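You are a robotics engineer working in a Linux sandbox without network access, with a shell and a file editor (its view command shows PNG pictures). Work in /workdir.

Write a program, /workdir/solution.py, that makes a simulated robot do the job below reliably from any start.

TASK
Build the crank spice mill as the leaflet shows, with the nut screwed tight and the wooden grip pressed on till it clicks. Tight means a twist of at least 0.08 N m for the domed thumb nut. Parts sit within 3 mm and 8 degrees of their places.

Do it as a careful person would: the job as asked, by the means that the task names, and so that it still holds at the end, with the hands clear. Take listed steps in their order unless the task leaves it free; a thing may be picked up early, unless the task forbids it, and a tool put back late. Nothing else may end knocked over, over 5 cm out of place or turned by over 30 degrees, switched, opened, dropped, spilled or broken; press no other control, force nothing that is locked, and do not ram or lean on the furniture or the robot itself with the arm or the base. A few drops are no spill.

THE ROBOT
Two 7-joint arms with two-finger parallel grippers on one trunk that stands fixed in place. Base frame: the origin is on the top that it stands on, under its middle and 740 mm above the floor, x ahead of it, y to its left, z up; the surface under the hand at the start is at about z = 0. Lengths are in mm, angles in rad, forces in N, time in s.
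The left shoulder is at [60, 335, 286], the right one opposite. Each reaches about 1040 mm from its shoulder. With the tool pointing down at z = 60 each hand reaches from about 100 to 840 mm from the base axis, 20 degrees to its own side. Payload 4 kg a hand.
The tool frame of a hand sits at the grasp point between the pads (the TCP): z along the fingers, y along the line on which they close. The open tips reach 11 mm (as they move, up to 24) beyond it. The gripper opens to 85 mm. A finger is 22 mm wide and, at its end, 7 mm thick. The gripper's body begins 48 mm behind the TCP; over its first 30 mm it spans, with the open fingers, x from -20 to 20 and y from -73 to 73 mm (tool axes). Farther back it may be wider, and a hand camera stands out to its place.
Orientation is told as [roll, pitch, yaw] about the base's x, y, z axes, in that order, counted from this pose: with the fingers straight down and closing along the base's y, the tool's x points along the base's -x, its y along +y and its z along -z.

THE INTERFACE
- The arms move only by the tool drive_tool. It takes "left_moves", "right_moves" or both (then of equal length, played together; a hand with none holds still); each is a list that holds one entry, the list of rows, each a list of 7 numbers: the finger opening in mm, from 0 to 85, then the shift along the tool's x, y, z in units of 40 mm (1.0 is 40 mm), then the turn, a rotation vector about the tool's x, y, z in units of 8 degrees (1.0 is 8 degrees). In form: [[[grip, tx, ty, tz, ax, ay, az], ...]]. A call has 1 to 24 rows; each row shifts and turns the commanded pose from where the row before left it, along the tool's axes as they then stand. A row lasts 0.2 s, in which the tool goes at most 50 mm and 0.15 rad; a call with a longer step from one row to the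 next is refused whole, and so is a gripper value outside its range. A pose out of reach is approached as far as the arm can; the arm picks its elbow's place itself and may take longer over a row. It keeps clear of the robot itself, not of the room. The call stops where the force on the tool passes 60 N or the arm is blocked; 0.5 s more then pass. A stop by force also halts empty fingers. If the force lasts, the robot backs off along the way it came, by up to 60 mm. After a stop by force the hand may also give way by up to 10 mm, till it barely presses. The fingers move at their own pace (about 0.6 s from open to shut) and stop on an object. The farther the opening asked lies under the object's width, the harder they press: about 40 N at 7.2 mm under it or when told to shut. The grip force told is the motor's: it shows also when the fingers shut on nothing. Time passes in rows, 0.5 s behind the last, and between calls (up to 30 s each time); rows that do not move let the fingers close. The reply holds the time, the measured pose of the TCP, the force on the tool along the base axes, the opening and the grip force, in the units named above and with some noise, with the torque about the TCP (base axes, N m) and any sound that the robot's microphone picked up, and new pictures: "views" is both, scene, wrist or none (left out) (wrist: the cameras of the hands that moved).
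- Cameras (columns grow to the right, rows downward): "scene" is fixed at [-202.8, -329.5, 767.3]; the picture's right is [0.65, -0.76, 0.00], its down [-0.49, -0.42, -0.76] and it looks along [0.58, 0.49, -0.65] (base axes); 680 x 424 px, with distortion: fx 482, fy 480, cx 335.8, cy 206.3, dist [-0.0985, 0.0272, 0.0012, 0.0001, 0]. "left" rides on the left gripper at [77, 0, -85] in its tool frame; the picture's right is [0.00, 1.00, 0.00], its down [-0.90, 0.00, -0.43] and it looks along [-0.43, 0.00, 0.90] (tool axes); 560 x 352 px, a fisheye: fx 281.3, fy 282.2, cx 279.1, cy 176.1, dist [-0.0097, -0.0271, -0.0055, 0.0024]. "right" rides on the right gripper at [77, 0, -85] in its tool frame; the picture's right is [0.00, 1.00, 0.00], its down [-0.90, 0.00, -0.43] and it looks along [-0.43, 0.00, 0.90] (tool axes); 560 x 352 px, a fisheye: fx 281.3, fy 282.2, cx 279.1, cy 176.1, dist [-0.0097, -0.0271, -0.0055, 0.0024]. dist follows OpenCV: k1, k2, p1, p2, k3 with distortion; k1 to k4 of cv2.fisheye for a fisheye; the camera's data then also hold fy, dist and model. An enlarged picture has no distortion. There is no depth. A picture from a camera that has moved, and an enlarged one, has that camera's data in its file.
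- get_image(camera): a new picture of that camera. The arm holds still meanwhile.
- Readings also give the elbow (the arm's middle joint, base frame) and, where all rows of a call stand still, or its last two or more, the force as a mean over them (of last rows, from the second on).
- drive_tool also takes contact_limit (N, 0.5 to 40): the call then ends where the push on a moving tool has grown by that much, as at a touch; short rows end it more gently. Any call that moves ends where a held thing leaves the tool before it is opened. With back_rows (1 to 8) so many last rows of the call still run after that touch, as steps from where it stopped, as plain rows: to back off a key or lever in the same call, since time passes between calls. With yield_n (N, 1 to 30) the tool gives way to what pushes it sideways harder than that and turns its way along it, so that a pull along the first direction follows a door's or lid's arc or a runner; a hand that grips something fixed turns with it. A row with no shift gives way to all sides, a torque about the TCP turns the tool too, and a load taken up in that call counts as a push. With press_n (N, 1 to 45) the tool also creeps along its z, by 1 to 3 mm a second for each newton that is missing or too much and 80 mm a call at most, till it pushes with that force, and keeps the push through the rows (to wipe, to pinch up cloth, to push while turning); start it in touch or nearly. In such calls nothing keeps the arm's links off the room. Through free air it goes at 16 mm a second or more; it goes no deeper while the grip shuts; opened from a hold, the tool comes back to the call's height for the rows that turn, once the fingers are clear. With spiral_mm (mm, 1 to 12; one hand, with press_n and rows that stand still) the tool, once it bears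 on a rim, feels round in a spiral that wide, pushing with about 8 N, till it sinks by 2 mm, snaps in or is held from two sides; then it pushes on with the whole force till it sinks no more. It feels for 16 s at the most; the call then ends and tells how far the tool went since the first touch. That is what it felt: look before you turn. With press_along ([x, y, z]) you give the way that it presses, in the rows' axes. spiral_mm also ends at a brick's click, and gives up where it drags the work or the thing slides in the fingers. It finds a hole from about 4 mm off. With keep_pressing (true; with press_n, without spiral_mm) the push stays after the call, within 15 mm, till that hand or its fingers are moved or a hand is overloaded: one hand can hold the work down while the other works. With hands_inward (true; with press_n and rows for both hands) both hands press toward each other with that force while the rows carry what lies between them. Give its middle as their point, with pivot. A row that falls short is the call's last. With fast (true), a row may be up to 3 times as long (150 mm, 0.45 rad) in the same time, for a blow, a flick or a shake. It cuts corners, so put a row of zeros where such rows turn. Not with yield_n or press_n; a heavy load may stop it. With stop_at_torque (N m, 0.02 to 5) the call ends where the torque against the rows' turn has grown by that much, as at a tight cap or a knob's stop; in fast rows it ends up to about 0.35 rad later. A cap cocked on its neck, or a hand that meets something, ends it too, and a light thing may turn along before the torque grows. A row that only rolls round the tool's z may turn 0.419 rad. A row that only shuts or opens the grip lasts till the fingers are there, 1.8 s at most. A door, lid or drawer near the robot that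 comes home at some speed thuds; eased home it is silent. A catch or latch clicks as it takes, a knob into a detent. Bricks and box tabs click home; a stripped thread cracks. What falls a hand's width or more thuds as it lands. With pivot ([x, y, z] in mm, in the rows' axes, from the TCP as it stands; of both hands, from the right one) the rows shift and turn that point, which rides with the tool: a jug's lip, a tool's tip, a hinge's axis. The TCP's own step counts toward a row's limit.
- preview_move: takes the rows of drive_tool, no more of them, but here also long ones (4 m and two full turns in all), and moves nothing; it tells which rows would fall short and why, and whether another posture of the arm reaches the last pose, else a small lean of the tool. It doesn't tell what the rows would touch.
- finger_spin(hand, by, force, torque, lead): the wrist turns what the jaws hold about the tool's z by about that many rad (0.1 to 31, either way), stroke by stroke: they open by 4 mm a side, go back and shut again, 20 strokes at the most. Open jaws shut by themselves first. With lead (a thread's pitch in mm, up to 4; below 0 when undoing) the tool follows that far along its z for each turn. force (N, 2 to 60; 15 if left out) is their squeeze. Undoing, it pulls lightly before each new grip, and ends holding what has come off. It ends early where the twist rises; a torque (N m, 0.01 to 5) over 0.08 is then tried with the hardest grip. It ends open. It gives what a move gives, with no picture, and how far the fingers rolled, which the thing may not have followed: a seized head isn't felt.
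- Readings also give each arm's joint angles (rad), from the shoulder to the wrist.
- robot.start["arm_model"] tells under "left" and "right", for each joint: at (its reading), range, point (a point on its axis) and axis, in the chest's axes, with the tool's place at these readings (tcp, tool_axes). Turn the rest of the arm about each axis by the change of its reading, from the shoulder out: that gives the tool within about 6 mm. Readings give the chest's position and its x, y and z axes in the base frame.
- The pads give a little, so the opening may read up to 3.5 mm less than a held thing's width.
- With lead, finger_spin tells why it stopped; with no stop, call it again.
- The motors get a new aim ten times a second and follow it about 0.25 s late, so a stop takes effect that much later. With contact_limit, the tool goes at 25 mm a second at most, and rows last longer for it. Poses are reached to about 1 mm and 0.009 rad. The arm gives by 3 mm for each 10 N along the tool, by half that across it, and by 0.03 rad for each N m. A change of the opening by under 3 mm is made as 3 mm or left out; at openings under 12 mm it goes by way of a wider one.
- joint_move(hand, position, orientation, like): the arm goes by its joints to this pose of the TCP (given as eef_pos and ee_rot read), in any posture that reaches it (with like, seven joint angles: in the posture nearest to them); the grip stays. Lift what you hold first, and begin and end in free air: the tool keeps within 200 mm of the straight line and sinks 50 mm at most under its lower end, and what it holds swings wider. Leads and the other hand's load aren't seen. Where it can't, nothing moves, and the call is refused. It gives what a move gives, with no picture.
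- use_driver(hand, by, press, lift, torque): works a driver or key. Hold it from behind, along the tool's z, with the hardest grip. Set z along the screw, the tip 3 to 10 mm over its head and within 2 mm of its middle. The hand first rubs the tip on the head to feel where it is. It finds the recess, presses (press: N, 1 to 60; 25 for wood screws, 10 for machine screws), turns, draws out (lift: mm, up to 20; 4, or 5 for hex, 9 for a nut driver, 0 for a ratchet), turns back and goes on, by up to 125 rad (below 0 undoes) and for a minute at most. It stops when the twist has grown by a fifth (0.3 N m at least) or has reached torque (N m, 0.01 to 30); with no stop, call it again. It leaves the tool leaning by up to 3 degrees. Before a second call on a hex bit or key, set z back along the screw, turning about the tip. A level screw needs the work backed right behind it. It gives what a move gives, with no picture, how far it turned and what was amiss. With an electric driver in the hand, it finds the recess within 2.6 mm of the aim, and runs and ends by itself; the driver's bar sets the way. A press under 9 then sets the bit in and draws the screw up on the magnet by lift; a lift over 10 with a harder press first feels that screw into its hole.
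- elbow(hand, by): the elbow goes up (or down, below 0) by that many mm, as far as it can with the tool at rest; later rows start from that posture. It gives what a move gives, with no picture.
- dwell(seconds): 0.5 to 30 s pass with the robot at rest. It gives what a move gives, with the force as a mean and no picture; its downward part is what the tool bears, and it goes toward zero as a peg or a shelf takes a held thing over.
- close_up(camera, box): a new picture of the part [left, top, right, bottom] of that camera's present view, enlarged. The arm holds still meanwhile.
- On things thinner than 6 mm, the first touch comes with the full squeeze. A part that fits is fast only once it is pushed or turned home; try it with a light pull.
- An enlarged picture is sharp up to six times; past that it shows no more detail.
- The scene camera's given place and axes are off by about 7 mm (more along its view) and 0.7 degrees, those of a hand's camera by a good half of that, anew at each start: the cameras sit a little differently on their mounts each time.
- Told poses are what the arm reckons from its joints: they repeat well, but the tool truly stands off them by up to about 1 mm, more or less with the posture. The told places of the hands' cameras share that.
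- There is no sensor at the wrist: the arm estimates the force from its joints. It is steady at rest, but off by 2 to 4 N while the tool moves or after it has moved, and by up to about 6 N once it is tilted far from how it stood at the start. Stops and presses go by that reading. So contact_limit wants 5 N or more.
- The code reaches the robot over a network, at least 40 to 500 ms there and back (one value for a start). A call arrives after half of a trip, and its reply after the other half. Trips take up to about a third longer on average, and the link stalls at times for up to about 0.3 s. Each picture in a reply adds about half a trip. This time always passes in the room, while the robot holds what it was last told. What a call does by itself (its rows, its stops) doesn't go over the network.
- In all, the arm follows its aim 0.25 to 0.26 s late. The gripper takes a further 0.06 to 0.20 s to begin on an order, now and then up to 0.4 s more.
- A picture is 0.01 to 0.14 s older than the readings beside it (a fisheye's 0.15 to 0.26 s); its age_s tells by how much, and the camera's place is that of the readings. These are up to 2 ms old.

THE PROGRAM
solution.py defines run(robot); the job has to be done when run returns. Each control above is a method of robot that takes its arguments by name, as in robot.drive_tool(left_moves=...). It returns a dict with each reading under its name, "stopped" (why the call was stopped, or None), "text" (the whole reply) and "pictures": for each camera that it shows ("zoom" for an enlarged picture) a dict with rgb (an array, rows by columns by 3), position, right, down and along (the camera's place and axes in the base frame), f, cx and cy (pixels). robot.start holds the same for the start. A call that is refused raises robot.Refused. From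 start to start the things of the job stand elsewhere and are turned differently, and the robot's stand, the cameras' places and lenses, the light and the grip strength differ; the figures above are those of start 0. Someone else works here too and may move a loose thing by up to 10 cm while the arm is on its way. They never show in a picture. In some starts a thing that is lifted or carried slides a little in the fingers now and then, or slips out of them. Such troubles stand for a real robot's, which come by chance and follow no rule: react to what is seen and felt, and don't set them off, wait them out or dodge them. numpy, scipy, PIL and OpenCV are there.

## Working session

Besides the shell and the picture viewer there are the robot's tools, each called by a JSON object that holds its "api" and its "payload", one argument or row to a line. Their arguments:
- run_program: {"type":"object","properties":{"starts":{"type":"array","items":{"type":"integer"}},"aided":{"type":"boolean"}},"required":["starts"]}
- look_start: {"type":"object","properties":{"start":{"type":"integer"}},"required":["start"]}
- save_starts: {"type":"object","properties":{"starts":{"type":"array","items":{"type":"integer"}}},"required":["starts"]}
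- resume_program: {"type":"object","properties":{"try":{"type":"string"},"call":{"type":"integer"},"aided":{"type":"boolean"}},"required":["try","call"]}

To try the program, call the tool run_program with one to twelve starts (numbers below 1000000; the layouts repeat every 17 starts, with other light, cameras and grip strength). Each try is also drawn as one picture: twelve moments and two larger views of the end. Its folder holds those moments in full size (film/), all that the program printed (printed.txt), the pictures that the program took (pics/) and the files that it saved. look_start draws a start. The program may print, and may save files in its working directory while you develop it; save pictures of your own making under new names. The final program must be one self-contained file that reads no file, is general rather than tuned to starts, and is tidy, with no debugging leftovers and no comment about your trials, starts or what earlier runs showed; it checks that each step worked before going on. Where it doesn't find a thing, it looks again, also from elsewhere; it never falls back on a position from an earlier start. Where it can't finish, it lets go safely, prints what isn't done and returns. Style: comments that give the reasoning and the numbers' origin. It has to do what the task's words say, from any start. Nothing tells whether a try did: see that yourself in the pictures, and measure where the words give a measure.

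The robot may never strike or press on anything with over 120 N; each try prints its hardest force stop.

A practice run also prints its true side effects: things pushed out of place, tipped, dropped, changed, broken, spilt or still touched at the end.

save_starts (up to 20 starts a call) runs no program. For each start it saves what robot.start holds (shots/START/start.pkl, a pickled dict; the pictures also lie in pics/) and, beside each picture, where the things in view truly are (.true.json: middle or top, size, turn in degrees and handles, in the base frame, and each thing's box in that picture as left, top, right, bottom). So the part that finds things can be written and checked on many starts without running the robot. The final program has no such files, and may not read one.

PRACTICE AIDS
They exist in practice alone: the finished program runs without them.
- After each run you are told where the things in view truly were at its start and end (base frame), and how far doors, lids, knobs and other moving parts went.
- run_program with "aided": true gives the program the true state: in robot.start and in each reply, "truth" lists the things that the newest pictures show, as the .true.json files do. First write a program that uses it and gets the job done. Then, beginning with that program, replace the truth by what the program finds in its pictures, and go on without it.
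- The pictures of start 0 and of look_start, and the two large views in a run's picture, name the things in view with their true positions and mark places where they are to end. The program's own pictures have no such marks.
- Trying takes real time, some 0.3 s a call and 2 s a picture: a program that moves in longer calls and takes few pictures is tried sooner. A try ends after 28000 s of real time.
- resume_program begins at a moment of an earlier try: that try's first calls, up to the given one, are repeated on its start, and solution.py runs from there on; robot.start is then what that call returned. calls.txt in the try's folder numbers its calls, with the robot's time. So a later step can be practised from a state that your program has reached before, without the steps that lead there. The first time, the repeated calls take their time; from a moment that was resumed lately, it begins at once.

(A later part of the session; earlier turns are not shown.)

```bash
cd /workdir/dev; cat p9b_*.py p9c_*.py
```

```text
# ======================================================================================
# Finding things
# ======================================================================================

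# Looks at the body from which a hand camera's mount is worked out, as (roll, height, slant):
# rolling the hand shows a sideways offset, and two heights part it from a tilt.
MOUNT_LOOKS = ((0, 288, 0.3), (1.5, 288, 0.1), (1.5, 170, 0.35), (0, 170, 0.15),
               (-1.5, 170, 0.35), (-1.5, 288, 0.55))
# Spots that together show the bench, as x and the distance to either side of the body.
SURVEY_SPOTS = ((440, 230), (200, 120), (200, 330), (380, 400))
OUTER_SPOTS = ((60, 180), (40, 450), (520, 330), (200, 0))
SURVEY_HEIGHT = 335.0
# Large and plain things are sought first, so that the small ones aren't found on them.
SEARCH_ORDER = (*FURNITURE, "drawer", "hopper", "cover", "spindle", "ring burr", "crank",
                "setting ring", "nut", "grip", "collar")
SIGHTED = 0.3  # the share of its edges from which a thing counts as seen
LINTEL = line_edge((-38, -50, 47.4), (38, -50, 47.4), 3.0)  # the top of the drawer's mouth


def fit_tip(frame, view, others=()):
    """The pose of an upright spindle by its tip, with the turn of its square."""
    found = max((fit(TIP, frame @ pose(about_z(yaw)), [view], SLIDE + SWIVEL, 2.0, others)
                 for yaw in (0, -np.pi / 6, np.pi / 6)), key=lambda found: found.share)
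    if found.share < SIGHTED:
        raise Trouble("the spindle's tip doesn't show where it should")
    return found


class Finder(Mover):
    """Finds the things and measures where they stand."""

    def __init__(self, robot):
        super().__init__(robot)
        self.built = []  # the parts that are on the mill

    def survey(self):
        """Find the body, calibrate both hand cameras on it, and chart the bench."""
        self.places["body"] = self.first_sight()
        middle = self.places["body"][:3, 3]
        # Till it is found, the leaflet is taken to stand as close behind the body as it can.
        self.places["leaflet"] = pose(about_z(-np.pi / 2), middle + [90, 0, 0])
        self.leave_start(middle[1])
        close, wide = [], []
        for arm in self.rig.arms:
            for roll, height, slant in MOUNT_LOOKS:
                close.append(self.look(arm, middle + 43 * UP, 95, height,
                                       arm.easy_yaw(middle) + roll, slant))
                wide += [arm.snap()] * (height > 250)
            wide += [self.overlook(arm, spot) for spot in self.spots(arm, SURVEY_SPOTS)]
        for doubt in (9.0, 2.0):
            found = fit(SHAPES["body"], self.places["body"], close, SLIDE + SWIVEL, doubt,
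                        calibrate=self.rig.arms)
            self.places["body"] = found.frame
        if np.sort(found.shares)[2] < SIGHTED:
            raise Trouble("the pictures of the body don't agree")
        chart = Chart(wide, (-50, middle[1] - 440), (720, middle[1] + 480))
        for name in SEARCH_ORDER:
            for sighting in self.bench.sightings(name, chart)[:1]:
                if sighting.share > SIGHTED:
                    self.places[name] = sighting.frame

    def first_sight(self):
        """The body's rough place: where two uncalibrated cameras agree on it."""
        pictures = self.rig.robot.start["pictures"]
        views = [View(pictures[arm.side], arm) for arm in self.rig.arms] + [View(pictures["scene"])]
        seen = []
        for extra in (None, *self.rig.arms, *self.rig.arms):
            if extra:  # a step toward the robot shows more of the bench, and uncovers it
                extra.go(shifted(extra.aim, [-50, 0, 0]), rest=2)
                views = [extra.snap()]
            for view in views:
                seen += self.bench.sightings("body", Chart([view], (100, -450), (620, 550)))[:1]
            for one, other in itertools.combinations(seen, 2):
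                if gap(one.frame, other.frame)[0] < 40 and min(one.share, other.share) > SIGHTED:
                    return one.frame
        raise Trouble("the mill's body is not to be seen")

    def leave_start(self, middle):
        """Get down from under the shelf, and out to either side of the work."""
        for arm, side in zip(self.rig.arms, (1, -1)):
            place = np.array([400, middle + side * 480, 250])
            self.parks[arm] = pose(downward(arm.easy_yaw(place)), place)
            x, y = arm.aim[:2, 3]
            arm.go(pose(arm.aim[:3, :3], [x, y, 250]), pose(arm.aim[:3, :3], [min(x, 400), y, 250]))
        for arm in sorted(self.rig.arms, key=lambda arm: gap(arm.aim, self.parks[arm])[0]):
            arm.swing(self.parks[arm])

    def spots(self, arm, pattern):
        middle = np.mean([park[1, 3] for park in self.parks.values()])
        side = np.sign(arm.shoulder[1])
        return [np.array([x, middle + side * aside, 0]) for x, aside in pattern]

    def overlook(self, arm, spot, roll=0.0):
        """A wide picture of the bench round a spot."""
        goal = self.vantage(arm, spot, 160, SURVEY_HEIGHT, arm.easy_yaw(spot) + roll, 0.2)
        self.travel(arm, goal, WIDE_OPEN)
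        return arm.snap()

    def inspect(self, arm, name, frame, yaw):
        """Measure a thing in close pictures, steep and slanting. True if it is there."""
        shape = SHAPES[name]
        middle = carry(frame, shape.middle)
        looks = [(0, 0.15), (0, 0.5)] + [(1.4, 0.45)] * (name == "crank")
        views = [self.look(arm, middle, shape.reach + 12, 140 + shape.reach, yaw + roll, slant)
                 for roll, slant in looks]
        found = self.bench.measure(name, readings(name, frame), views, 3.0)
        if min(found.shares, default=0) < 0.7 * SIGHTED or found.share < SIGHTED or not colours_fit(
                name, found.frame, views):
            return False
        if name == "spindle":
            view = self.look(arm, carry(found.frame, 132 * UP), 22, 135, yaw, 0.5)
            found = fit_tip(found.frame, view)
        self.note(name, found.frame)
        return True

    def note(self, name, frame):
        """Record a thing's pose; what has been built onto the body goes along with it."""
        if name == "body":  # its sides look alike, so take the turn nearest to the last one
            old = self.places["body"]
            change = heading(frame[:3, 0]) - heading(old[:3, 0])
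            frame = frame @ pose(about_z(wrap(change, np.pi / 2) - change))
            for part in self.built:
                self.places[part] = frame @ inverse(old) @ self.places[part]
        self.places[name] = frame

    def seek(self, name, near=None):
        """Look for a thing round a place, then over the whole bench."""
        if name != "body":
            self.places.pop(name, None)
        spots = [spot for pattern in (SURVEY_SPOTS, OUTER_SPOTS) for arm in self.rig.arms
                 for spot in self.spots(arm, pattern)]
        if near is not None:
            spots = sorted([near * [1, 1, 0], *spots], key=lambda spot: np.hypot(*(spot - near)[:2]))
        for spot in spots:
            arm = self.nearer_arm(spot)
            try:
                views = [self.overlook(arm, spot, roll) for roll in (-0.8, 0.8)]
                chart = Chart(views, spot[:2] - 230, spot[:2] + 230)
                for sighting in self.bench.sightings(name, chart)[:2]:
                    place = sighting.frame[:3, 3]
                    arm = self.nearer_arm(place)
                    if sighting.share > SIGHTED and self.inspect(arm, name, sighting.frame,
                                                                 arm.easy_yaw(place)):
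                        return
            except Trouble as trouble:
                print(f"looking for the {name}: {trouble}")
        raise Trouble(f"the {name} is not to be found")

    def locate(self, name, arm=None, yaw=None):
        """Bring a thing's place up to date; it may have been moved."""
        if name not in self.places:
            return self.seek(name)
        place = self.places[name][:3, 3]
        arm = arm or self.nearer_arm(place)
        if not self.inspect(arm, name, self.places[name], arm.easy_yaw(place) if yaw is None else yaw):
            print(f"the {name} is not where it was")
            self.seek(name, place)

    def shows_mouth(self, frame):
        """Whether the side of the body that is -y in this frame has the drawer's mouth."""
        middle = carry(frame, [0, -50, 30])
        view = self.look(self.nearer_arm(middle), middle, 60, 190, heading(frame[:3, 1]), 0.7)
        edges = Edges(view, carry(frame, LINTEL[:, :3]), LINTEL[:, 3:] @ frame[:3, :3].T, 4.0)
        # The mouth's top edge is borne out along most of its length; the wood's figure on a
        # plain side gives 0.45 at the most.
        return np.mean(edges.match(np.zeros(len(LINTEL)), 1.0)[1]) > 0.6


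# ======================================================================================
# Taking things up and setting them down
# ======================================================================================

TOUCH = 6.0  # N; the force reading wanders by up to 4 N in a move
PAD = 11.0  # half a pad's width; things are held that far in from the fingertips as well
LEANS = (0, -0.25, 0.25, -0.45, 0.45, -0.65, 0.65)
RESTING = 1.5  # the cost of setting a thing down to take it anew, against strain and lean
# How wide a round thing is where it is pinched, and how far over its foot the fingertips
# end: that keeps them off what it will sit on.
PINCHES = {"ring burr": (52, 20.5), "cover": (24, 15.5), "collar": (18, 2.5),
           "setting ring": (35, 2), "nut": (23.3, 2), "grip": (27.8, 10)}
# How far a held thing may have slid along and turned about the tool's axes: flat pads leave
# it little freedom but in their own plane.
SLIP = (2.0, 0.4, 3.0, 0.015, 0.1, 0.015)
RUN_UP = Box((-60, 60), (-195, 0), (6, 60))  # the room that the drawer needs before the body

Grasp = collections.namedtuple("Grasp", "cost tool width")


def pinch(point, yaw, lean, width, cost=0.0):
    """A grasp with the pads' middle over a point and their lowest corner at its height."""
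    axes = downward(yaw, lean)
    pad = np.add(point, PAD * (np.cos(lean) + abs(np.sin(lean))) * UP)
    return Grasp(cost + abs(lean), pose(axes, pad - (tip_reach(width) - PAD) * axes[:, 2]), width)


def grasps(name, frame):
    """The ways to take a thing with this pose; the tool's poses are in the thing's frame."""
    if name == "hopper":  # wider than the jaws: pinch its rim, along the slope of its wall
        return [Grasp(0.0, pose(turn(np.cross(UP, outward) * 0.33) @ downward(yaw),
                                45 * outward + 47.2 * UP), 6.7)
                for yaw in circle(16) for outward in (level(yaw + np.pi / 2), level(yaw - np.pi / 2))]
    if name == "body":  # between the hole in its top and one of its sides
        return [Grasp(0.0, pose(downward(side + yaw), 35.6 * level(side) + 89 * UP), 34.5)
                for side in circle(4) for yaw in (-np.pi / 2, np.pi / 2)]
    if name == "drawer":  # just behind its front, or in its middle if the fingers lean
        return [pinch([0, 42 if lean else 14, 8], yaw, lean, 78)
                for yaw in (-np.pi / 2, np.pi / 2) for lean in LEANS]
    if name == "spindle":  # by its square
        return [pinch([0, 0, 127], yaw, lean, 5.9) for yaw in circle(4) for lean in LEANS[:5]]
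    if name == "crank":  # best by its eye, with its whole length in the camera's view
        found = [pinch([x, 0, height], yaw, lean, 11.6 if x else 17.8,
                       x / 100 + 0.15 * (bool(x) == bool(yaw)) + 0.2 * height)
                 for x in (0, 28, 44, 58) for yaw in (0, np.pi) for lean in LEANS
                 for height in (1.0, 2.5)]
        roll = np.arctan2(frame[2, 1], frame[2, 2])
        if abs(roll) > 0.08:  # where it lies askew, level jaws may be all that fits
            unroll = pose(turn([-roll, 0, 0]), 3 * UP) @ pose(None, -(3 + 4 * abs(np.sin(roll))) * UP)
            found += [grasp._replace(tool=unroll @ grasp.tool) for grasp in found]
        return found
    width, height = PINCHES[name]
    return [pinch(height * UP, yaw, lean, width) for yaw in circle(24) for lean in LEANS]


def tightness(room):
    """The cost of working with so many mm to spare."""
    return np.inf if room < 1.0 else max(0.0, 8 - room) / 7


class Load:
    """A thing in a gripper. `hold` is its pose in the tool's frame."""

    def __init__(self, arm, name, home, view):
        self.arm, self.name, self.shape = arm, name, SHAPES[name]
        self.home, self.width = home, arm.width
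        self.hold = self.taken = inverse(arm.pose) @ home
        # One picture tells distance poorly, but with much the same error each time. So later
        # fits are compared with this one, made while the thing still stands at a known height.
        self.seen = self.fitted(self.taken, view, 1.0).frame

    @property
    def frame(self):
        return self.arm.pose @ self.hold

    def bounds(self):
        return Placed(self.shape.box, self.hold[:3, 3], self.hold[:3, :3])

    def fitted(self, hold, view, doubt):
        sway = np.multiply(SLIP, [1, 3, 1, 3, 1, 1] if self.name == "hopper" else 1)
        found = fit(self.shape, view.tool @ hold, [view], range(6), doubt, axes=view.tool[:3, :3],
                    sway=sway)
        found.frame = inverse(view.tool) @ found.frame
        return found

    def check(self):
        """Look whether the thing has slid in the fingers, and follow it if it has."""
        view = self.arm.zoom(ball(carry(self.frame, self.shape.middle), self.shape.reach + 8))
        found = max((self.fitted(start, view, doubt) for start, doubt in
                     ((self.taken, 1.0), (self.taken, 4.0), (self.hold, 4.0))),
                    key=lambda found: found.share)
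        if found.share < 0.6 * SIGHTED:
            raise Trouble(f"the {self.name} doesn't show in the fingers as it did")
        before, after = (carry(frame, self.shape.cloud) for frame in (self.seen, found.frame))
        across = np.cross(after - before, unit(before - self.arm.mount[:3, 3]))
        slid = np.linalg.norm(across, axis=1).mean() > 0.5
        self.hold = found.frame @ inverse(self.seen) @ self.taken if slid else self.taken


class Handler(Finder):
    """Picks things up so that they can be used, if need be by way of a rest on the bench."""

    def seating(self, arm, name, hold, width):
        """The cost of putting a thing that is held so in its place, and its pose there."""
        raise NotImplementedError

    def takers(self, name):
        """The arms that could put a thing in its place."""
        raise NotImplementedError

    def loose(self):
        """The things that may be moved out of the way; the spindle needs its socket."""
        return [name for name in self.places
                if name not in ("spindle", "body", *FURNITURE, *self.built)]

    def plan(self, name, for_use, without=()):
        """The best (arm, grasp, opening) for a thing, or None."""
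        frame, best = self.places[name], (np.inf, None)
        obstacles = {arm: self.obstacles(arm, (name, *without)) for arm in self.rig.arms}
        options = [(grasp.cost + arm.strain(frame @ grasp.tool), arm, grasp)
                   for arm in self.rig.arms for grasp in grasps(name, frame)]
        for cost, arm, grasp in sorted(options, key=lambda option: option[0]):
            tool = frame @ grasp.tool
            if cost >= best[0] or cost - grasp.cost > STRAIN_LIMIT:
                continue
            if self.headroom(gripper(grasp.width), tool) < 0.6:
                continue
            squeeze, opening = min(
                (extra + tightness(self.clearance(gripper(opening), tool, obstacles[arm])), opening)
                for spare, extra in ((15, 0), (7, 0.2))
                for opening in [min(WIDE_OPEN, grasp.width + spare)])
            cost += squeeze + 0.5 * max(0, arm.strain(shifted(tool, 80 * UP)) - 0.5)
            if for_use and cost < best[0]:
                cost += min(RESTING, self.seating(arm, name, inverse(grasp.tool), grasp.width)[0])
            if cost < best[0]:
                best = cost, (arm, grasp, opening)
        return best[1]

    def blocker(self, name, plan):
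        """The loose thing that lies on this one or leaves no room for the fingers, if any."""
        shape, frame = SHAPES[name], self.places[name]
        loose = [other for other in self.loose() if other != name]
        for other in loose:
            points = carry(inverse(frame) @ self.places[other], SHAPES[other].cloud)
            over = points[points[:, 2] > shape.middle[2], :2]
            if name in PINCHES and np.any(np.linalg.norm(over, axis=1) < shape.high[0] - 1):
                return other
        if plan is None:
            for other in sorted(loose, key=lambda other: gap(frame, self.places[other])[0])[:2]:
                if self.plan(name, False, [other]):
                    return other
            raise Trouble(f"no hand can get at the {name}")
        return None

    def pick(self, name, for_use=True):
        """Take a thing up, and return the arm that holds it."""
        if name not in self.places:
            self.seek(name)
        plan = self.plan(name, for_use)
        self.locate(name, *(plan[0], heading(-(self.places[name] @ plan[1].tool)[:3, 0])) if plan else ())
        plan = self.plan(name, for_use)
        blocker = self.blocker(name, plan)
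        if blocker and for_use:
            self.set_down(self.pick(blocker, False))
            return self.pick(name)
        if plan is None:
            raise Trouble(f"no hand can get at the {name}")
        self.grasp(name, *plan)
        plan[0].go(shifted(plan[0].aim, 25 * UP), step=8)
        return plan[0]

    def grasp(self, name, arm, grasp, opening):
        shape = SHAPES[name]

        def glance(frame, doubt, free=SLIDE):
            view = arm.zoom(ball(carry(frame, shape.middle), shape.reach + 8))
            found = fit(shape, frame, [view], free, doubt, self.bench.neighbours(name, frame),
                        sway=(3, 3, 1.5, 0.1, 0.1, 0.1))
            if found.share < 0.7 * SIGHTED:
                raise Trouble(f"the {name} is not where it was measured")
            return found.frame, view

        tool = self.places[name] @ grasp.tool
        top = carry(self.places[name], shape.cloud)[:, 2].max()
        back = pose(None, [0, 0, (top + 12 - carry(tool, tip_reach(opening) * UP)[2]) / tool[2, 2]])
        self.travel(arm, tool @ back, opening)
        self.places[name], _ = glance(self.places[name], 2.0)
        tool = self.places[name] @ grasp.tool
        arm.go(tool @ back, rest=1)
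        arm.settle(tool @ back, within=0.6)
        if arm.drive(arm.aim @ inverse(back), step=4, contact_limit=TOUCH + 2, rest=1):
            arm.go(arm.aim @ back, step=10)
            raise Trouble(f"the fingers met something on their way down to the {name}")
        arm.settle(tool, within=0.4)
        arm.jaws(grasp.width - 8 if name == "drawer" else 0)
        try:
            if not -3.5 < arm.width - grasp.width < 2.5:
                raise Trouble(f"the jaws shut to {arm.width:.1f} mm on the {name}")
            free = {"crank": range(6), "spindle": SLIDE + TILT, "drawer": SLIDE + SWIVEL,
                    "body": SLIDE + SWIVEL}.get(name, SLIDE)
            frame, view = glance(arm.pose @ inverse(grasp.tool), 1.5, free)
        except Trouble:
            arm.jaws(opening)
            arm.go(arm.aim @ back, step=10)
            raise
        arm.load = Load(arm, name, frame, view)
        del self.places[name]

    def lower(self, arm, by, step=2.5):
        """Go straight down till a touch. True if there was one."""
        stopped = arm.drive(shifted(arm.aim, -by * UP), step=step, contact_limit=TOUCH, rest=2)
        self.still_held(arm)
        return bool(stopped)

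    def still_held(self, arm):
        if arm.load and arm.width < arm.load.width - 2.5:
            raise Trouble(f"the {arm.load.name} has slipped out of the fingers")

    def release(self, arm):
        """Let go, and draw the fingers back along themselves till they are over the thing."""
        load, frame = arm.load, arm.load.frame
        arm.jaws(load.width + 11)
        self.places[load.name], arm.load = frame, None
        tip = carry(arm.aim, tip_reach(arm.opening) * UP)[2]
        top = carry(frame, load.shape.cloud)[:, 2].max()
        arm.go(arm.aim @ pose(None, [0, 0, (top + 12 - tip) / min(arm.aim[2, 2], -0.5)]), step=10, rest=2)

    def resting_place(self, arm):
        """A free place from which the held thing is easily taken again."""
        load, best = arm.load, (np.inf, None)
        if load.name == "spindle":  # it stands only in its socket
            return load.home
        body, obstacles = self.places["body"], self.obstacles(arm)
        if load.name != "drawer" and "drawer" not in self.built:
            obstacles = np.vstack([obstacles, carry(self.site, RUN_UP.surface(15.0))])
        blocks, outline = gripper(min(WIDE_OPEN, load.width + 11)), [load.shape.box]
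        stance = pose(None, load.shape.middle * [-1, -1, 0])
        if load.name == "crank":  # with the jaws level; if it is askew in them, it then falls flat
            roll = -np.arctan(load.hold[1, 2] / load.hold[1, 1])
            stance = stance @ pose(turn([roll, 0, 0]), 8.9 * abs(np.sin(roll)) * UP)
        ahead = body[:3, 3] - [170, 0, 0]
        spots = [np.array([x, body[1, 3] + aside, 0]) for x in range(150, 451, 30)
                 for aside in range(-330, 331, 30)]
        costs = [np.linalg.norm(spot - ahead) / 600 + min(
            taker.strain(pose(downward(taker.easy_yaw(spot)), spot + 25 * UP))
            for taker in self.takers(load.name)) for spot in spots]
        for cost, spot in sorted(zip(costs, spots), key=lambda entry: entry[0]):
            for yaw in circle(12) if cost < best[0] else ():
                frame = pose(about_z(yaw), spot + self.bench.floor(spot) * UP) @ stance
                tool = frame @ inverse(load.hold)
                total = cost + arm.strain(tool)
                if total < min(best[0], cost + STRAIN_LIMIT):
                    total += tightness(min(self.clearance(outline, frame, obstacles) - 20,
                                           self.clearance(blocks, tool, obstacles)))
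                    best = min(best, (total, frame), key=lambda entry: entry[0])
        if best[1] is None:
            raise Trouble(f"there is no room to set the {load.name} down")
        return best[1]

    def set_down(self, arm):
        frame = self.resting_place(arm)
        hover = shifted(frame, 20 * UP)
        self.travel(arm, hover @ inverse(arm.load.hold))
        arm.load.check()
        arm.go(hover @ inverse(arm.load.hold), rest=1)
        self.lower(arm, 21)
        self.release(arm)

    def fetch(self, name):
        """Get a thing into a hand that can put it in its place. Returns that arm."""
        for _ in range(4):
            arm = next((arm for arm in self.rig.arms if arm.load), None) or self.pick(name)
            load = arm.load
            if load.name == name and self.seating(arm, name, load.hold, load.width)[0] < np.inf:
                return arm
            self.set_down(arm)
        raise Trouble(f"the {name} can't be taken in a way that suits its place")
```

```bash
cd /workdir/dev; cat p9d_*.py
```

```text
# ======================================================================================
# Building the mill
# ======================================================================================

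# The height of each part's foot on the mill, from the parts' sizes. The nut and the grip
# rest that high before they are driven home.
SEATS = {"ring burr": 68.0, "spindle": 51.0, "hopper": 86.0, "cover": 130.0, "collar": 156.0,
         "setting ring": 168.0, "crank": 178.0, "nut": 192.3, "grip": 185.3}
# The height from which each part is let down: 4 mm over the first thing that it meets.
TIP_HEIGHT = SEATS["spindle"] + SPINDLE_TOP
ENTRIES = dict.fromkeys(SEATS, TIP_HEIGHT + 4) | {"ring burr": 90.0, "spindle": 103.0, "grip": 206.0}
TIGHT_NUT = 187.0  # the height of the nut's foot on the crank
# The drawer's way in the body's frame: before the mouth, 2 mm over its floor; as far in as
# the fingers beside it allow; and home.
DRAWER_WAY = [pose(None, place) for place in ((0, -142, 14), (0, -93, 14), (0, -50, 12))]
PLINTH_REACH = 88.0  # from the body's axis to a corner of its plinth
FACING = -np.pi / 2  # the body's yaw with its mouth toward the robot
THREAD_PITCH = 0.8  # of M5
NUT_TORQUE = 0.15  # N m; about twice what counts as tight
TRIES = 5  # for each step


class Builder(Handler):
    """The leaflet's steps."""

    @property
    def body(self):
        return self.places["body"]

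    # ---------------------------------------------------------------- the body

    def stand_body(self):
        """Stand the body with its mouth toward the robot, where the drawer has room."""
        self.locate("body")
        sides = sorted((self.body @ pose(about_z(yaw)) for yaw in circle(4)),
                       key=lambda frame: -frame[0, 1])
        # The side that faces the leaflet can't be seen; it is the one if no other is.
        self.places["body"] = next((side for side in sides[:3] if self.shows_mouth(side)), sides[3])
        self.site, in_the_way = self.choose_site()
        for name in in_the_way:
            self.set_down(self.pick(name, for_use=False))
        if self.site is not self.body:
            self.slide_body()
            self.locate("body")
            if not self.shows_mouth(self.body):
                raise Trouble("the body's mouth doesn't face the robot")
            if self.choose_site()[0] is not self.body:
                raise Trouble("the body didn't get to its site")

    def choose_site(self):
        """Where to build, and the loose things that lie in the way there. Both hands work
        best about 400 mm ahead of the robot."""
        clouds = {name: carry(frame, SHAPES[name].cloud) for name, frame in self.places.items()
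                  if name != "body"} | {"mast": MAST}
        loose = self.loose()

        def weigh(site, turning):
            rooms = {name: self.clearance([RUN_UP], site, cloud) for name, cloud in clouds.items()}
            for name, cloud in clouds.items() if turning else ():
                low = cloud[cloud[:, 2] < 90, :2] - site[:2, 3]
                rooms[name] = min(rooms[name], np.linalg.norm(low, axis=1).min() - PLINTH_REACH)
            in_the_way = [name for name in loose if rooms[name] < 3]
            room = min(room for name, room in rooms.items() if name not in in_the_way)
            return tightness(room - 3) + len(in_the_way), site, in_the_way

        x, y = self.body[:2, 3]
        if 320 < x < 460 and abs(wrap(heading(self.body[:3, 0]) - FACING)) < 0.35:
            cost, site, in_the_way = weigh(self.body, False)
            if cost < 1:
                return site, in_the_way
        best = np.inf, None, None
        options = itertools.product(range(330, 451, 10), y + np.arange(-80, 81, 8), (0, -0.2, 0.2))
        for cost, place, askew in sorted(
                (np.hypot(ahead - x, aside - y) / 150 + abs(ahead - 400) / 200 + abs(askew),
                 (ahead, aside, 0), askew) for ahead, aside, askew in options):
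            if cost < best[0]:
                extra, site, in_the_way = weigh(pose(about_z(FACING + askew), place), True)
                best = min(best, (cost + extra, site, in_the_way), key=lambda entry: entry[0])
        if best[1] is None:
            raise Trouble("there is no room to build")
        return best[1:]

    def slide_body(self):
        """Take the body by its top, slide it to its site and turn it there."""
        start, middle, best = self.body, self.site[:3, 3], (np.inf, None)
        short = wrap(heading(self.site[:3, 0]) - heading(start[:3, 0]))
        for arm, spin in itertools.product(self.rig.arms, (short, short - np.sign(short) * 2 * np.pi)):
            obstacles = self.obstacles(arm, ["body"])
            way = [start] + [pose(about_z(angle) @ start[:3, :3], middle)
                             for angle in np.linspace(0, spin, int(abs(spin) / 0.15) + 2)]
            for grasp in grasps("body", start):
                tools = [frame @ grasp.tool for frame in way]
                cost = max(map(arm.strain, tools)) + 0.15 * abs(spin)
                if cost < best[0]:
                    cost += tightness(min(self.clearance(gripper(54), tool, obstacles)
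                                          for tool in tools) - 5)
                    best = min(best, (cost, (arm, grasp, way)), key=lambda entry: entry[0])
        if best[1] is None:
            raise Trouble("no hand can turn the body")
        arm, grasp, way = best[1]
        self.grasp("body", arm, grasp, 54)
        try:
            arm.go(*(frame @ inverse(arm.load.hold) for frame in way[1:]), step=8, turn_step=0.08, rest=2)
        finally:
            self.release(arm)

    # ---------------------------------------------------------------- the hands' roles

    def takers(self, name):
        """The arms that work at ease over the mill, which is up to 565 mm from the shoulder.
        Of these the first drives the nut; the small parts lie on the right."""
        arms = [arm for arm in (self.rig.right, self.rig.left)
                if np.hypot(*(self.site[:3, 3] - arm.shoulder)[:2]) < 565]
        arms = arms or [self.rig.left if self.site[1, 3] > 0 else self.rig.right]
        return arms[:1] if name == "nut" else arms

    def sideways(self, bearing, radius, height, roll=0.0):
        """A level hand that points at the mill's axis; unrolled, its camera is on top."""
        return pose(downward(bearing + np.pi, -np.pi / 2) @ about_z(roll),
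                    self.body[:3, 3] + radius * level(bearing) + height * UP)

    def crank_bearing(self):
        """Where the crank has to point for the hand that doesn't drive the nut to hold it."""
        helper = self.rig.other(self.takers("nut")[0])
        side = np.sign(helper.shoulder[1]) * np.pi / 2

        def cost(bearing):
            fork = max(helper.strain(self.sideways(bearing, radius, 177)) for radius in (88, 150))
            pliers = min(helper.strain(self.sideways(bearing, 89, 196, roll))
                         for roll in (-np.pi / 2, np.pi / 2))
            return max(fork, pliers) + 0.3 * abs(bearing - side)
        return min(side + np.arange(-0.3, 0.31, 0.1), key=cost)

    def seating(self, arm, name, hold, width):
        if name == "drawer":
            ways = [[self.body @ stop for stop in DRAWER_WAY[:2]]]
        else:
            if name == "nut" and (arm not in self.takers(name) or tilt(hold) < np.pi - 0.06):
                return np.inf, None
            if name == "crank" and abs(hold[1, 2]) > 0.09:  # pinched by its corners
                return np.inf, None
            place = carry(self.places["crank"], PIN) if name == "grip" else self.body[:3, 3]
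            ways = [[pose(about_z(yaw), [*place[:2], height])
                     for height in (ENTRIES[name] + 6, SEATS[name])] for yaw in circle(24)]
            if name == "crank":  # the square may stand at any turn; it is turned on afterwards
                ways = [[pose(about_z(self.crank_bearing() + aside), place + height * UP)
                         for aside, height in ((-0.8, ENTRIES[name]), (0.8, ENTRIES[name]), (0, SEATS[name]))]]
        obstacles, best = self.obstacles(arm, [name]), (np.inf, None)
        blocks = gripper(min(WIDE_OPEN, width + 11))
        options = []
        for way in ways:
            tools = [frame @ inverse(hold) for frame in way]
            options.append((max(map(arm.strain, tools)), abs(arm.posture(tools[0])[0][6]), tools, way))
        for strain, roll, tools, way in sorted(options, key=lambda option: option[:2]):
            cost = strain + 0.05 * roll
            if strain < STRAIN_LIMIT and cost < best[0]:
                cost += tightness(min(self.clearance(blocks, tool, obstacles) for tool in tools))
                best = min(best, (cost, way[-1]), key=lambda entry: entry[0])
        return best

    # ---------------------------------------------------------------- the drawer

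    def slide_drawer_in(self):
        if "drawer" not in self.built:
            self.enter_drawer()
        out = self.sight_drawer()
        if out > 1.0:
            self.push_drawer(out)
            out = self.sight_drawer()
        if out > 1.5:
            raise Trouble(f"the drawer still stands out by {out:.1f} mm")

    def enter_drawer(self):
        """Slide the drawer half in, which is as far as the fingers beside it can go."""
        arm = self.fetch("drawer")
        load = arm.load
        self.travel(arm, self.body @ pose(None, [0, -10, 12]) @ DRAWER_WAY[0] @ inverse(load.hold))
        load.check()
        before, inside = (self.body @ stop @ inverse(load.hold) for stop in DRAWER_WAY[:2])
        arm.go(before, step=10, rest=1)
        arm.settle(before)
        if arm.drive(arm.aim @ inverse(before) @ inside, step=3, contact_limit=TOUCH, rest=1):
            self.still_held(arm)
            arm.go(before, step=5)
            raise Trouble("the drawer catches on the body's mouth")
        self.lower(arm, 1.5)
        self.release(arm)
        self.built.append("drawer")

    def sight_drawer(self):
        """Measure how far the drawer stands out of the body."""
        self.locate("body")
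        self.site, home = self.body, self.body @ DRAWER_WAY[2]
        front = carry(self.body, [0, -75, 32])
        view = self.look(self.nearer_arm(front), front, 75, 200, heading(self.body[:3, 1]), 0.4)
        found = max((fit(SHAPES["drawer"], home @ pose(None, [0, -out, 0]), [view], SLIDE + SWIVEL,
                         3.0, [(SHAPES["body"], self.body)], self.body[:3, :3], (1, 20, 0, 0, 0, 0.02))
                     for out in range(0, 49, 6)), key=lambda found: found.share)
        if found.share < SIGHTED:
            self.built.remove("drawer")
            raise Trouble("the drawer doesn't show in the body")
        self.places["drawer"] = found.frame
        return -carry(inverse(home), found.frame[:3, 3])[1]

    def push_drawer(self, out):
        """Push on the knob, 26 mm before the drawer's front, with the side of the shut fingers.
        The body is too light to be felt, so the push goes by measure, 1 mm past home."""
        def finger(out, yaw):
            return self.body @ pose(downward(yaw), [0, -50 - out - 26 - PAD, 24 + tip_reach(0)])

        def cost(arm, yaw):
            obstacles = self.obstacles(arm, ["drawer"])
            return max(arm.strain(tool) + tightness(self.clearance(gripper(0), tool, obstacles))
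                       for tool in (finger(out + 12, yaw), finger(-1, yaw)))

        arm, yaw = min(itertools.product(self.rig.arms, (-np.pi / 2, np.pi / 2)),
                       key=lambda way: cost(*way))
        self.travel(arm, finger(out + 12, yaw), 0)
        arm.settle(finger(out + 12, yaw), within=0.5)
        if not arm.drive(finger(-1, yaw), step=3, contact_limit=TOUCH + 4, rest=2):
            arm.settle(finger(-1, yaw), within=0.4)
        arm.go(finger(14, yaw), step=8)

    # ---------------------------------------------------------------- the stack

    def screens(self, arm, *without):
        """What may hide some of the mill from a hand's camera, as (shape, frame)."""
        parts = [(SHAPES[name], self.places[name]) for name in self.built if name not in without]
        return parts + [(arm.load.shape, arm.load.frame)] if arm.load else parts

    def sight_body(self, arm):
        """Measure the body with the camera that has just measured the held part."""
        view = arm.zoom(carry(self.body, square(54, 40, 86).corners))
        found = fit(SHAPES["body"], self.body, [view], SLIDE + SWIVEL, 2.0, self.screens(arm),
                    sway=(2, 2, 2, 0.03, 0.03, 0.03))
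        if found.share < 0.7 * SIGHTED:
            raise Trouble("the body doesn't show where it stood")
        self.note("body", found.frame)

    def sight_entry(self, arm, seat):
        """Measure what the held part has to go onto. Returns the part's pose over that."""
        name = arm.load.name
        if name in ("ring burr", "spindle", "hopper"):
            self.sight_body(arm)
            place = self.body[:3, 3]
        elif name == "grip":
            view = arm.zoom(ball(carry(self.places["crank"], PIN - 10 * UP), 25))
            found = fit(CRANK_END, self.places["crank"], [view], SLIDE, 2.5, self.screens(arm, "crank"))
            if found.share < SIGHTED:
                raise Trouble("the crank's pin doesn't show where it should")
            place = carry(found.frame, PIN)
        else:
            view = arm.zoom(ball(carry(self.places["spindle"], 134 * UP), 22))
            tip = fit_tip(self.places["spindle"], view, self.screens(arm, "spindle")).frame
            self.places["spindle"], place = tip, tip[:3, 3]
            if name == "crank":
                yaw = heading(seat[:3, 0])
                seat = pose(about_z(yaw + wrap(heading(tip[:3, 0]) - yaw, np.pi / 2)))
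        return pose(seat[:3, :3], [*place[:2], ENTRIES[name]])

    def sink(self, arm, height, step, slack):
        """Lower the held part to a height, give or take the slack. If it catches above that,
        lift it off again."""
        load = arm.load
        for _ in range(3):  # the force reading's wander can pass for a touch, but not each time
            self.lower(arm, load.frame[2, 3] - height + slack - 1.5, step)
            if load.frame[2, 3] < height + slack:
                return
        short = load.frame[2, 3] - SEATS[load.name]
        arm.go(shifted(arm.aim, (ENTRIES[load.name] + 6 - load.frame[2, 3]) * UP), step=8)
        raise Trouble(f"the {load.name} catches {short:.1f} mm over its seat")

    def put_on(self, name):
        """Bring a part to its seat. Returns the arm, which still holds it."""
        arm = self.fetch(name)
        load = arm.load
        seat = self.seating(arm, name, load.hold, load.width)[1]
        # First wait beyond the place, so that the camera sees that past the part.
        over = pose(seat[:3, :3], [*seat[:2, 3], ENTRIES[name] + 6]) @ inverse(load.hold)
        beyond = {"crank": 16, "hopper": 0, "spindle": 25}.get(name, load.shape.high[0] + 6)
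        aside = [-beyond, 0, 0]
        if name == "crank" and load.hold[0, 0] > 0:  # its arm lies between its eye and the camera
            aside = [load.hold[0, 3] - 25, 20, 0]
        self.travel(arm, shifted(over, about_z(heading(over[:3, 0])) @ aside))
        load.check()
        entry = self.sight_entry(arm, seat)
        arm.go(shifted(entry, 6 * UP) @ inverse(load.hold), entry @ inverse(load.hold), step=15, rest=1)
        arm.settle(entry @ inverse(load.hold))
        # The stops on the way, with the step down to each: the hand is set right again
        # wherever a close fit begins.
        axis = pose(entry[:3, :3], self.body[:3, 3])
        stops = {"spindle": [(entry, 64, 3)], "hopper": [(entry, 101, 5)],
                 "cover": [(entry, 178, 1.5), (axis, 139, 3)], "collar": [(entry, 176, 1.5)],
                 "setting ring": [(entry, 176, 1.5)], "crank": [(entry, 190, 1.5)]}.get(name, [])
        for under, height, step in stops:
            self.sink(arm, height, step, 1.5)
            arm.settle(upright(under, height) @ inverse(load.hold))
        # Nothing that a part could catch on lies less than 6 mm over its seat.
        self.sink(arm, SEATS[name], 0.8 if name == "crank" else 1.2, 3.5)
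        if name == "crank":
            self.turn_on_axis(arm, wrap(heading(seat[:3, 0]) - heading(entry[:3, 0])), 1.0)
        return arm

    def turn_on_axis(self, arm, spin, lift=0.0):
        """Turn a held part that sits on the spindle, with that in the middle of its play."""
        held = arm.load.frame
        start = upright(pose(held[:3, :3], self.body[:3, 3]), held[2, 3] + lift)
        way = [start @ pose(about_z(angle)) @ inverse(arm.load.hold)
               for angle in np.linspace(0, spin, int(abs(spin) / 0.1) + 2)]
        arm.go(*way, rest=2)
        arm.settle(way[-1], within=0.5)

    def stack(self, name):
        """Put a part on the mill and let go of it."""
        arm = self.put_on(name)
        self.release(arm)
        self.places[name] = pose(about_z(heading(self.places[name][:3, 0])),
                                 self.body[:3, 3] + SEATS[name] * UP)
        self.built.append(name)

    # ---------------------------------------------------------------- nut and grip

    def sight_crank(self, arm):
        """Measure where the crank points and how it hangs. Returns its bearing."""
        crank = self.places["crank"]
        middle = carry(crank, [40, 0, 8])
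        views = [self.look(arm, middle, 65, 165, arm.easy_yaw(middle) + roll, 0.45) for roll in (-0.7, 0.7)]
        starts = [pose(about_z(heading(crank[:3, 0]) + swing) @ turn([0, droop, 0]), crank[:3, 3])
                  for swing in (0, -0.1, 0.1) for droop in (0.02, 0.15)]
        found = max((fit(SHAPES["crank"], start, views, range(6), 3.0, self.screens(arm, "crank"),
                         sway=(3, 3, 3, 0.1, 0.1, 0.2)) for start in starts), key=lambda found: found.share)
        if found.share < SIGHTED:
            raise Trouble("the crank doesn't show on the spindle")
        if "grip" in self.built:
            self.places["grip"] = found.frame @ inverse(crank) @ self.places["grip"]
        self.places["crank"] = found.frame
        return heading(found.frame[:3, 0])

    def screw_nut_on(self):
        """One hand turns the nut, while the other's open fingers keep the crank from turning."""
        driver = self.takers("nut")[0]
        helper = self.rig.other(driver)
        bearing = self.sight_crank(driver)
        if "nut" not in self.built:
            self.put_on("nut")
        else:
            self.take_nut(driver, 0.0)
        self.places["nut"], driver.load, driver.needed = driver.load.frame, None, True
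        self.built += ["nut"] * ("nut" not in self.built)
        fork, away = (self.sideways(bearing, radius, 177) for radius in (88, 150))
        self.travel(helper, away, 40)
        helper.go(fork, step=10, rest=1)
        helper.settle(fork, within=0.5)
        helper.jaws(17)
        rolled, tight = 0.0, 0
        while tight < 2 and rolled < 70:  # 5.3 mm of thread take about 42 rad
            reply = self.rig.call("finger_spin", hand=driver.side, by=1.0 if tight else 12.0, force=15,
                                  torque=NUT_TORQUE, lead=THREAD_PITCH)
            rolled += reply["fingers rolled"]
            tight = tight + 1 if "torque" in (reply["stopped"] or "") else 0
            driver.aim, driver.opening = driver.pose, driver.width
            driver.settle(pose(downward(heading(-driver.aim[:3, 0])), [*self.body[:2, 3], driver.aim[2, 3]]),
                          within=0.5)
        driver.go(shifted(driver.aim, 35 * UP), step=10)
        driver.needed = False
        helper.jaws(40)
        helper.go(away, step=10)
        self.places["nut"] = pose(None, self.body[:3, 3] + TIGHT_NUT * UP)
        if tight < 2:
            raise Trouble("the nut turns without getting tight")
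        self.sight_crank(driver)

    def take_nut(self, arm, spin):
        """Grip the nut on the spindle from above, with room in the wrist for a turn."""
        width, height = PINCHES["nut"]
        self.places["nut"] = pose(None, self.places["nut"][:3, 3])
        yaw = arm.easy_yaw(self.body[:3, 3]) - spin / 2
        self.grasp("nut", arm, pinch(height * UP, yaw, 0.0, width), width + 15)

    def press_grip_on(self):
        """Set the grip on the pin. Pressing on it would bend the crank and tip the mill, so
        the helping hand then squeezes grip and crank together, like pliers."""
        self.rig.heard = ""
        if "grip" not in self.built:
            self.release(self.put_on("grip"))
            self.built.append("grip")
        helper = self.rig.other(self.takers("nut")[0])
        bearing = heading(self.places["grip"][:3, 3] - self.body[:3, 3])
        middle = self.places["grip"][2, 3] + (33 - 7) / 2  # from the crank's underside to the grip's top
        roll = min((-np.pi / 2, np.pi / 2),
                   key=lambda roll: helper.strain(self.sideways(bearing, 89, middle, roll)))
        upright, away, pliers = (self.sideways(bearing, radius, middle, angle)
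                                 for radius, angle in ((150, 0), (150, roll), (89, roll)))
        self.travel(helper, upright, 66)
        helper.go(away, rest=1)
        helper.settle(away, within=0.6)
        met = helper.drive(helper.aim @ inverse(away) @ pliers, step=5, contact_limit=TOUCH + 2, rest=1)
        if not met:
            helper.settle(pliers, within=0.6)
            helper.jaws(0)
            helper.drive(helper.aim, rest=5)
            helper.jaws(66)
        helper.go(away, step=10)
        helper.go(upright)
        if not self.rig.heard:
            raise Trouble("the grip didn't click")

    def point_crank(self):
        """Turn the crank by the nut, the way that tightens it, to where the leaflet shows it,
        and set the spindle in the middle of its play."""
        arm = self.takers("nut")[0]
        spin = wrap(heading(self.body[:3, 0]) - self.sight_crank(arm) + np.pi - 0.3) - np.pi + 0.3
        self.take_nut(arm, spin)
        held = arm.load.frame
        self.turn_on_axis(arm, spin)
        for name in ("crank", "grip"):
            self.places[name] = arm.load.frame @ inverse(held) @ self.places[name]
        self.release(arm)
        off = wrap(self.sight_crank(arm) - heading(self.body[:3, 0]))
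        if abs(off) > 0.06:
            raise Trouble(f"the crank points {np.degrees(off):.0f} degrees aside")

    # ---------------------------------------------------------------- the whole job

    def recover(self):
        """After trouble: note what was dropped, and draw both hands back from the work."""
        for arm in self.rig.arms:
            arm.needed = False
            if arm.load and arm.width < arm.load.width - 2.5:
                self.places[arm.load.name] = arm.load.home
                arm.load = None
            if arm.aim[2, 2] > -0.5:  # a level hand leaves the crank backward
                arm.jaws(66)
                arm.drive(arm.aim @ pose(None, [0, 0, -60]), step=10)
            elif arm.aim[2, 3] < 240:
                arm.drive(shifted(arm.aim, (250 - arm.aim[2, 3]) * UP), step=15)

    def attempt(self, step):
        for _ in range(TRIES):
            try:
                step()
                return True
            except Trouble as trouble:
                print(f"trouble: {trouble}")
                self.recover()
        return False

    def build(self):
        """Returns the steps that aren't done."""
        steps = {"look over the bench": self.survey, "stand the body ready": self.stand_body,
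                 "slide the drawer in": self.slide_drawer_in}
        for name in list(SEATS)[:-2]:
            steps[f"put the {name} on"] = functools.partial(self.stack, name)
        steps |= {"screw the nut tight": self.screw_nut_on, "press the grip on": self.press_grip_on,
                  "point the crank": self.point_crank}
        undone = list(steps)
        while undone and self.attempt(steps[undone[0]]):
            print(f"done: {undone.pop(0)}")
        return undone

    def finish(self):
        """Set down whatever is still held, and take the hands away."""
        for arm in self.rig.arms:
            if arm.load:
                self.attempt(lambda: arm.load and self.set_down(arm))
        for arm in self.parks:
            self.attempt(lambda: self.park(arm))


def run(robot):
    builder = Builder(robot)
    undone = builder.build()
    builder.finish()
    print("not done: " + "; ".join(undone) if undone else "the mill is built")
```

```bash
cd /workdir/dev; cat dbg.py; cat lg.sh; cat ov.py; ls ../runs | tail -20; df -h /workdir | tail -1
```

```text
# ---- development hooks (not part of the final file)
import pickle, traceback, time as _time, base64
np.set_printoptions(suppress=True, precision=2, linewidth=200)
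RESUME = None
#RESUME#
_S = dict(calls=0, views=[], fits={}, tag='', b=None, t0=_time.time())
_NAMES = {id(s): n for n, s in SHAPES.items()} | {id(TIP): 'TIP', id(CRANK_END): 'CRANK_END'}
def desc(F): return f"{np.round(F[:3,3],1)}{np.round(np.degrees(Rotation.from_matrix(F[:3,:3]).as_euler('xyz')),1)}"
_print = print; _LOG = open('log.txt', 'w')
def log(*a): _print(f"[{_S['calls']} v{len(_S['views'])} {_S['b'].rig.reading['time']:.0f}s]", *a, file=_LOG, flush=True)
def print(*a):
    log(*a)
    if not a[0].startswith('done'): _print(a[0][:110])
def hook(cls, name, after=None, before=None):
    old = getattr(cls, name)
    def new(self, *a, **k):
        tag = _S['tag']; _S['tag'] = name
        if before: before(self, *a, **k)
        try: r = old(self, *a, **k)
        finally: _S['tag'] = tag
        if after: after(r, self, *a, **k)
        return r
    setattr(cls, name, new)
_call = Rig.call
def call(self, control, **k):
    r = _call(self, control, **k)
    if 'heard' in r['text']: log('HEARD', [l for l in r['text'].splitlines() if 'heard' in l])
    if r['stopped'] and 'changed by as much' not in r['stopped']: log('STOP', control, r['stopped'][:200])
    if control == 'finger_spin': a = getattr(self, k['hand']); log('spin', r['fingers rolled'], desc(a.pose), a.width, r[k['hand'] + '_wrist_torque'])
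    return r
Rig.call = call
_vinit = View.__init__
def vinit(self, picture, arm=None):
    _vinit(self, picture, arm); self.call = _S['calls']; self.tag = _S['tag']
View.__init__ = vinit
def _keep(v):
    v.no = len(_S['views'])
    _S['views'].append(dict(tag=v.tag, call=v.call, png=cv2.imencode('.png', v.rgb, [cv2.IMWRITE_PNG_COMPRESSION, 1])[1].tobytes(), focal=v.focal, centre=v.centre, lens=v.lens, dist=v.dist, told=v.told,
                            side=v.arm.side if v.arm else None, tool=v.tool, opening=v.opening, mount=v.arm.mount.copy() if v.arm else None, places=dict(_S['b'].places)))
    return v
for _n in ('snap', 'zoom'):
    def _mk(old): return lambda self, *a: (lambda v: v if hasattr(v, 'no') else _keep(v))(old(self, *a))
    setattr(Arm, _n, _mk(getattr(Arm, _n)))
_fit = fit
def fit(shape, frame, views, free, doubt=2.0, others=(), *a, **k):
    f = _fit(shape, frame, views, free, doubt, others, *a, **k); _S['last'] = f
    for v in views:
        if hasattr(v, 'no') and v.lens is None and f.share >= _S['fits'].get(v.no, dict(share=-1))['share']:
            _S['fits'][v.no] = dict(share=f.share, shares=f.shares, name=_NAMES.get(id(shape)), start=frame, frame=f.frame, others=[(_NAMES.get(id(s)), p) for s, p in others])
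    return f
def best(): f = _S['fits'].get(len(_S['views']) - 1); return f"{np.round(f['shares'],2)} {desc(f['frame'])}" if f else ''
_LONG = {'body': 'mill body', 'drawer': 'grounds drawer', 'spindle': 'burr spindle', 'hopper': 'brass hopper', 'cover': 'hopper cover', 'collar': 'spacer collar', 'crank': 'crank arm', 'nut': 'domed thumb nut', 'grip': 'crank grip'}
def T(name, F=None):
    t = _S.get('truth', {}).get(_LONG.get(name, name))
    if not t: return ''
    F = _S['b'].places.get(name) if F is None else F
    return f" TRUE d{np.round(np.array(t['centre']) - carry(F, SHAPES[name].middle), 1)} yaw {t['yaw']:.0f} tilt {t['tilt']}" if F is not None else f" TRUE {t['centre']}"
def J(a): return np.round(a.read('joint angles') * a.mirror, 1)
hook(Finder, 'survey', lambda r, s: [log('  ', n, desc(F)) for n, F in s.places.items()] + [log('mount', a.side, desc(inverse(NOMINAL_MOUNT) @ a.mount)) for a in s.rig.arms])
hook(Finder, 'inspect', lambda r, s, arm, name, frame, yaw: log('inspect', arm.side, name, r, best(), T(name, _S['last'].frame)))
hook(Finder, 'overlook'); hook(Finder, 'seek', before=lambda s, n, near=None: log('seek', n))
hook(Finder, 'shows_mouth', lambda r, s, f: log('mouth', r, desc(f)))
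hook(Builder, 'choose_site', lambda r, s: log('site', desc(r[0]), r[1]))
hook(Handler, 'grasp', lambda r, s, name, arm, g, o: log('held', name, 'w', arm.width, best(), 'J', J(arm), T(name, arm.load.frame)), lambda s, name, arm, g, o: log('grasp', name, arm.side, 'cost', round(g.cost, 2), desc(s.places[name] @ g.tool), 'open', o, 'strain', round(arm.strain(s.places[name] @ g.tool), 2)))
def _pre(s): _S['hold'] = s.hold
hook(Load, 'check', lambda r, s: log('check', s.name, np.round(_S['fits'][len(_S['views']) - 1]['share'], 2), 'SLID ' + desc(inverse(s.taken) @ s.hold) if s.hold is not s.taken else '', T(s.name, s.frame)), _pre)
hook(Handler, 'lower', lambda r, s, arm, *a, **k: log('lower', r, desc(arm.load.frame), 'F', arm.read('force')))
hook(Handler, 'release', before=lambda s, arm: log('release', arm.load.name, desc(arm.load.frame)))
hook(Builder, 'sight_entry', lambda r, s, *a: log('entry', best(), T('crank' if a[0].load.name == 'grip' else 'spindle' if 'spindle' in s.built and a[0].load.name != 'hopper' else 'body')))
hook(Builder, 'sight_body'); hook(Builder, 'sight_crank', lambda r, s, *a: log('crank', best(), T('crank'), T('nut'), T('grip')))
hook(Builder, 'sight_drawer', lambda r, s: log('drawer', r, best(), T('drawer')))
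hook(Arm, 'jaws', lambda r, s, o: o == 0 and _S['tag'] == 'press_grip_on' and log('pliers', s.width, s.read('force'), desc(s.pose)))
hook(Builder, 'press_grip_on')
def _rec(s):
    log('   at', ' < '.join(f'{f.name}' for f in traceback.extract_tb(__import__('sys').exc_info()[2])[::-1] if f.name != 'new'), [(a.side, desc(a.pose), a.width) for a in s.rig.arms])
hook(Builder, 'recover', before=_rec)
def _arr(s, goal, stopped):
    d, a = gap(s.pose, goal)
    if stopped or d > 5 or a > .04: log('SHORT', s.side, J(s), 'model', np.round(s.posture(s.pose)[0], 1), 'goal', desc(goal), np.round(s.posture(goal)[0], 1), ' | '.join(l for l in s.rig.reading['text'].splitlines() if not l.startswith(('left_', 'right_', 'chest')))[:500])
hook(Arm, 'arrived', before=_arr)
def _snap(s, step):
    k = _S['step'] = _S.get('step', -1) + 1
    log('STEP', k, f"real {_time.time() - _S['t0']:.0f}s")
    if not any(a.load for a in s.rig.arms):
        pickle.dump(dict(step=k, call=_S['calls'], places=s.places, built=s.built, site=getattr(s, 'site', None), arms={a.side: dict(mount=a.mount, aim=a.aim, opening=a.opening, park=s.parks.get(a)) for a in s.rig.arms}), open(f'state{k}.pkl', 'wb'))
hook(Builder, 'attempt', before=_snap)
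_init = Builder.__init__
def init(self, robot):
    if RESUME:
        robot.start['arm_model'] = {s: dict(point=[[60, 335 * k, 0]], axis=[[0, 0, -k]]) for s, k in (('left', 1), ('right', -1))}
        robot.start['pictures'] = {s: robot.get_image(camera=s)['pictures'][s] for s in ('left', 'right')}
    _init(self, robot); _S['b'] = self
    if RESUME:
        st = pickle.loads(base64.b64decode(RESUME)); _S['calls'] = st['call'] + 2; _S['skip'] = st['step']
        self.places.update(st['places']); self.built = st['built']; self.site = st['site']
        for a in self.rig.arms:
            d = st['arms'][a.side]; a.mount, a.aim, a.opening = d['mount'], d['aim'], d['opening']; self.parks[a] = d['park']
        old = self.attempt
        def attempt(step):
            if _S['skip'] > 0: _S['skip'] -= 1; _S['step'] = _S.get('step', -1) + 1; return True
            return old(step)
        self.attempt = attempt
Builder.__init__ = init
class Proxy:
    def __init__(s, r): s.r = r; s.start = r.start; s.Refused = r.Refused
    def __getattr__(s, n):
        def f(**k):
            _S['calls'] += 1; r = getattr(s.r, n)(**k)
            if r.get('truth'): _S['truth'] = {t['name']: t for t in (r['truth']['things'] if isinstance(r['truth'], dict) else r['truth'])}
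            return r
        return f
_run = run
def run(robot):
    try: _run(Proxy(robot))
    except Exception: traceback.print_exc(file=__import__('sys').stdout)
    finally: pickle.dump(_S['views'], open('D.pkl', 'wb')); pickle.dump(_S['fits'], open('F.pkl', 'wb'))
# sh dev/lg.sh run [grep pattern] : the log of a run
d=$(ls -d /workdir/runs/${1}* | tail -1); echo $d; grep -E "${2:-.}" $d/log.txt | grep -v "done: " | sed -E 's/  +/ /g; s/\[ /[/g' | cut -c1-${3:-210}
"""python3 dev/ov.py run cols size view_no... -> /tmp/a.png ; green = best fit, red = start"""
exec(open('/workdir/dev/off.py').read())
run=sorted(glob.glob(f'/workdir/runs/{sys.argv[1]}*'))[-1]
D=pickle.load(open(run+'/D.pkl','rb')); F=pickle.load(open(run+'/F.pkl','rb')); ALL=SHAPES|dict(TIP=TIP,CRANK_END=CRANK_END)
ims=[]; nos=[]
for a in sys.argv[4:]:
    nos+=list(range(int(a.split('-')[0]),int(a.split('-')[1])+1)) if '-' in a else [int(a)]
for i in nos:
    d=D[i]; arms={s:FakeArm(s) for s in('left','right')}; v=thaw(d,arms); v.arm.mount=d['mount']
    im=np.uint8(255*(v.rgb[:,:,::-1]/255.)**.7).copy(); f=F.get(i); t=f"{i} {d['tag']}"
    if f and not os.environ.get('RAW'):
        overlay(v,ALL[f['name']],f['frame'],[(ALL[n],p) for n,p in f['others']],im=im); t+=f" {f['name']} {f['share']:.2f}"
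    cv2.putText(im,t,(4,22),0,.7,(0,0,255),2); ims.append(im)
mont(ims,'/tmp/a.png',int(sys.argv[2]),int(sys.argv[3]))
021_start31
021_start32
021_start33
022_start0
023_start0
024_start0
025_start0
026_start0
027_start1
027_start10
027_start11
027_start12
027_start2
027_start3
027_start4
027_start5
027_start6
027_start7
027_start8
027_start9
/dev/vda        252G  3.2G   78G   4% /
```

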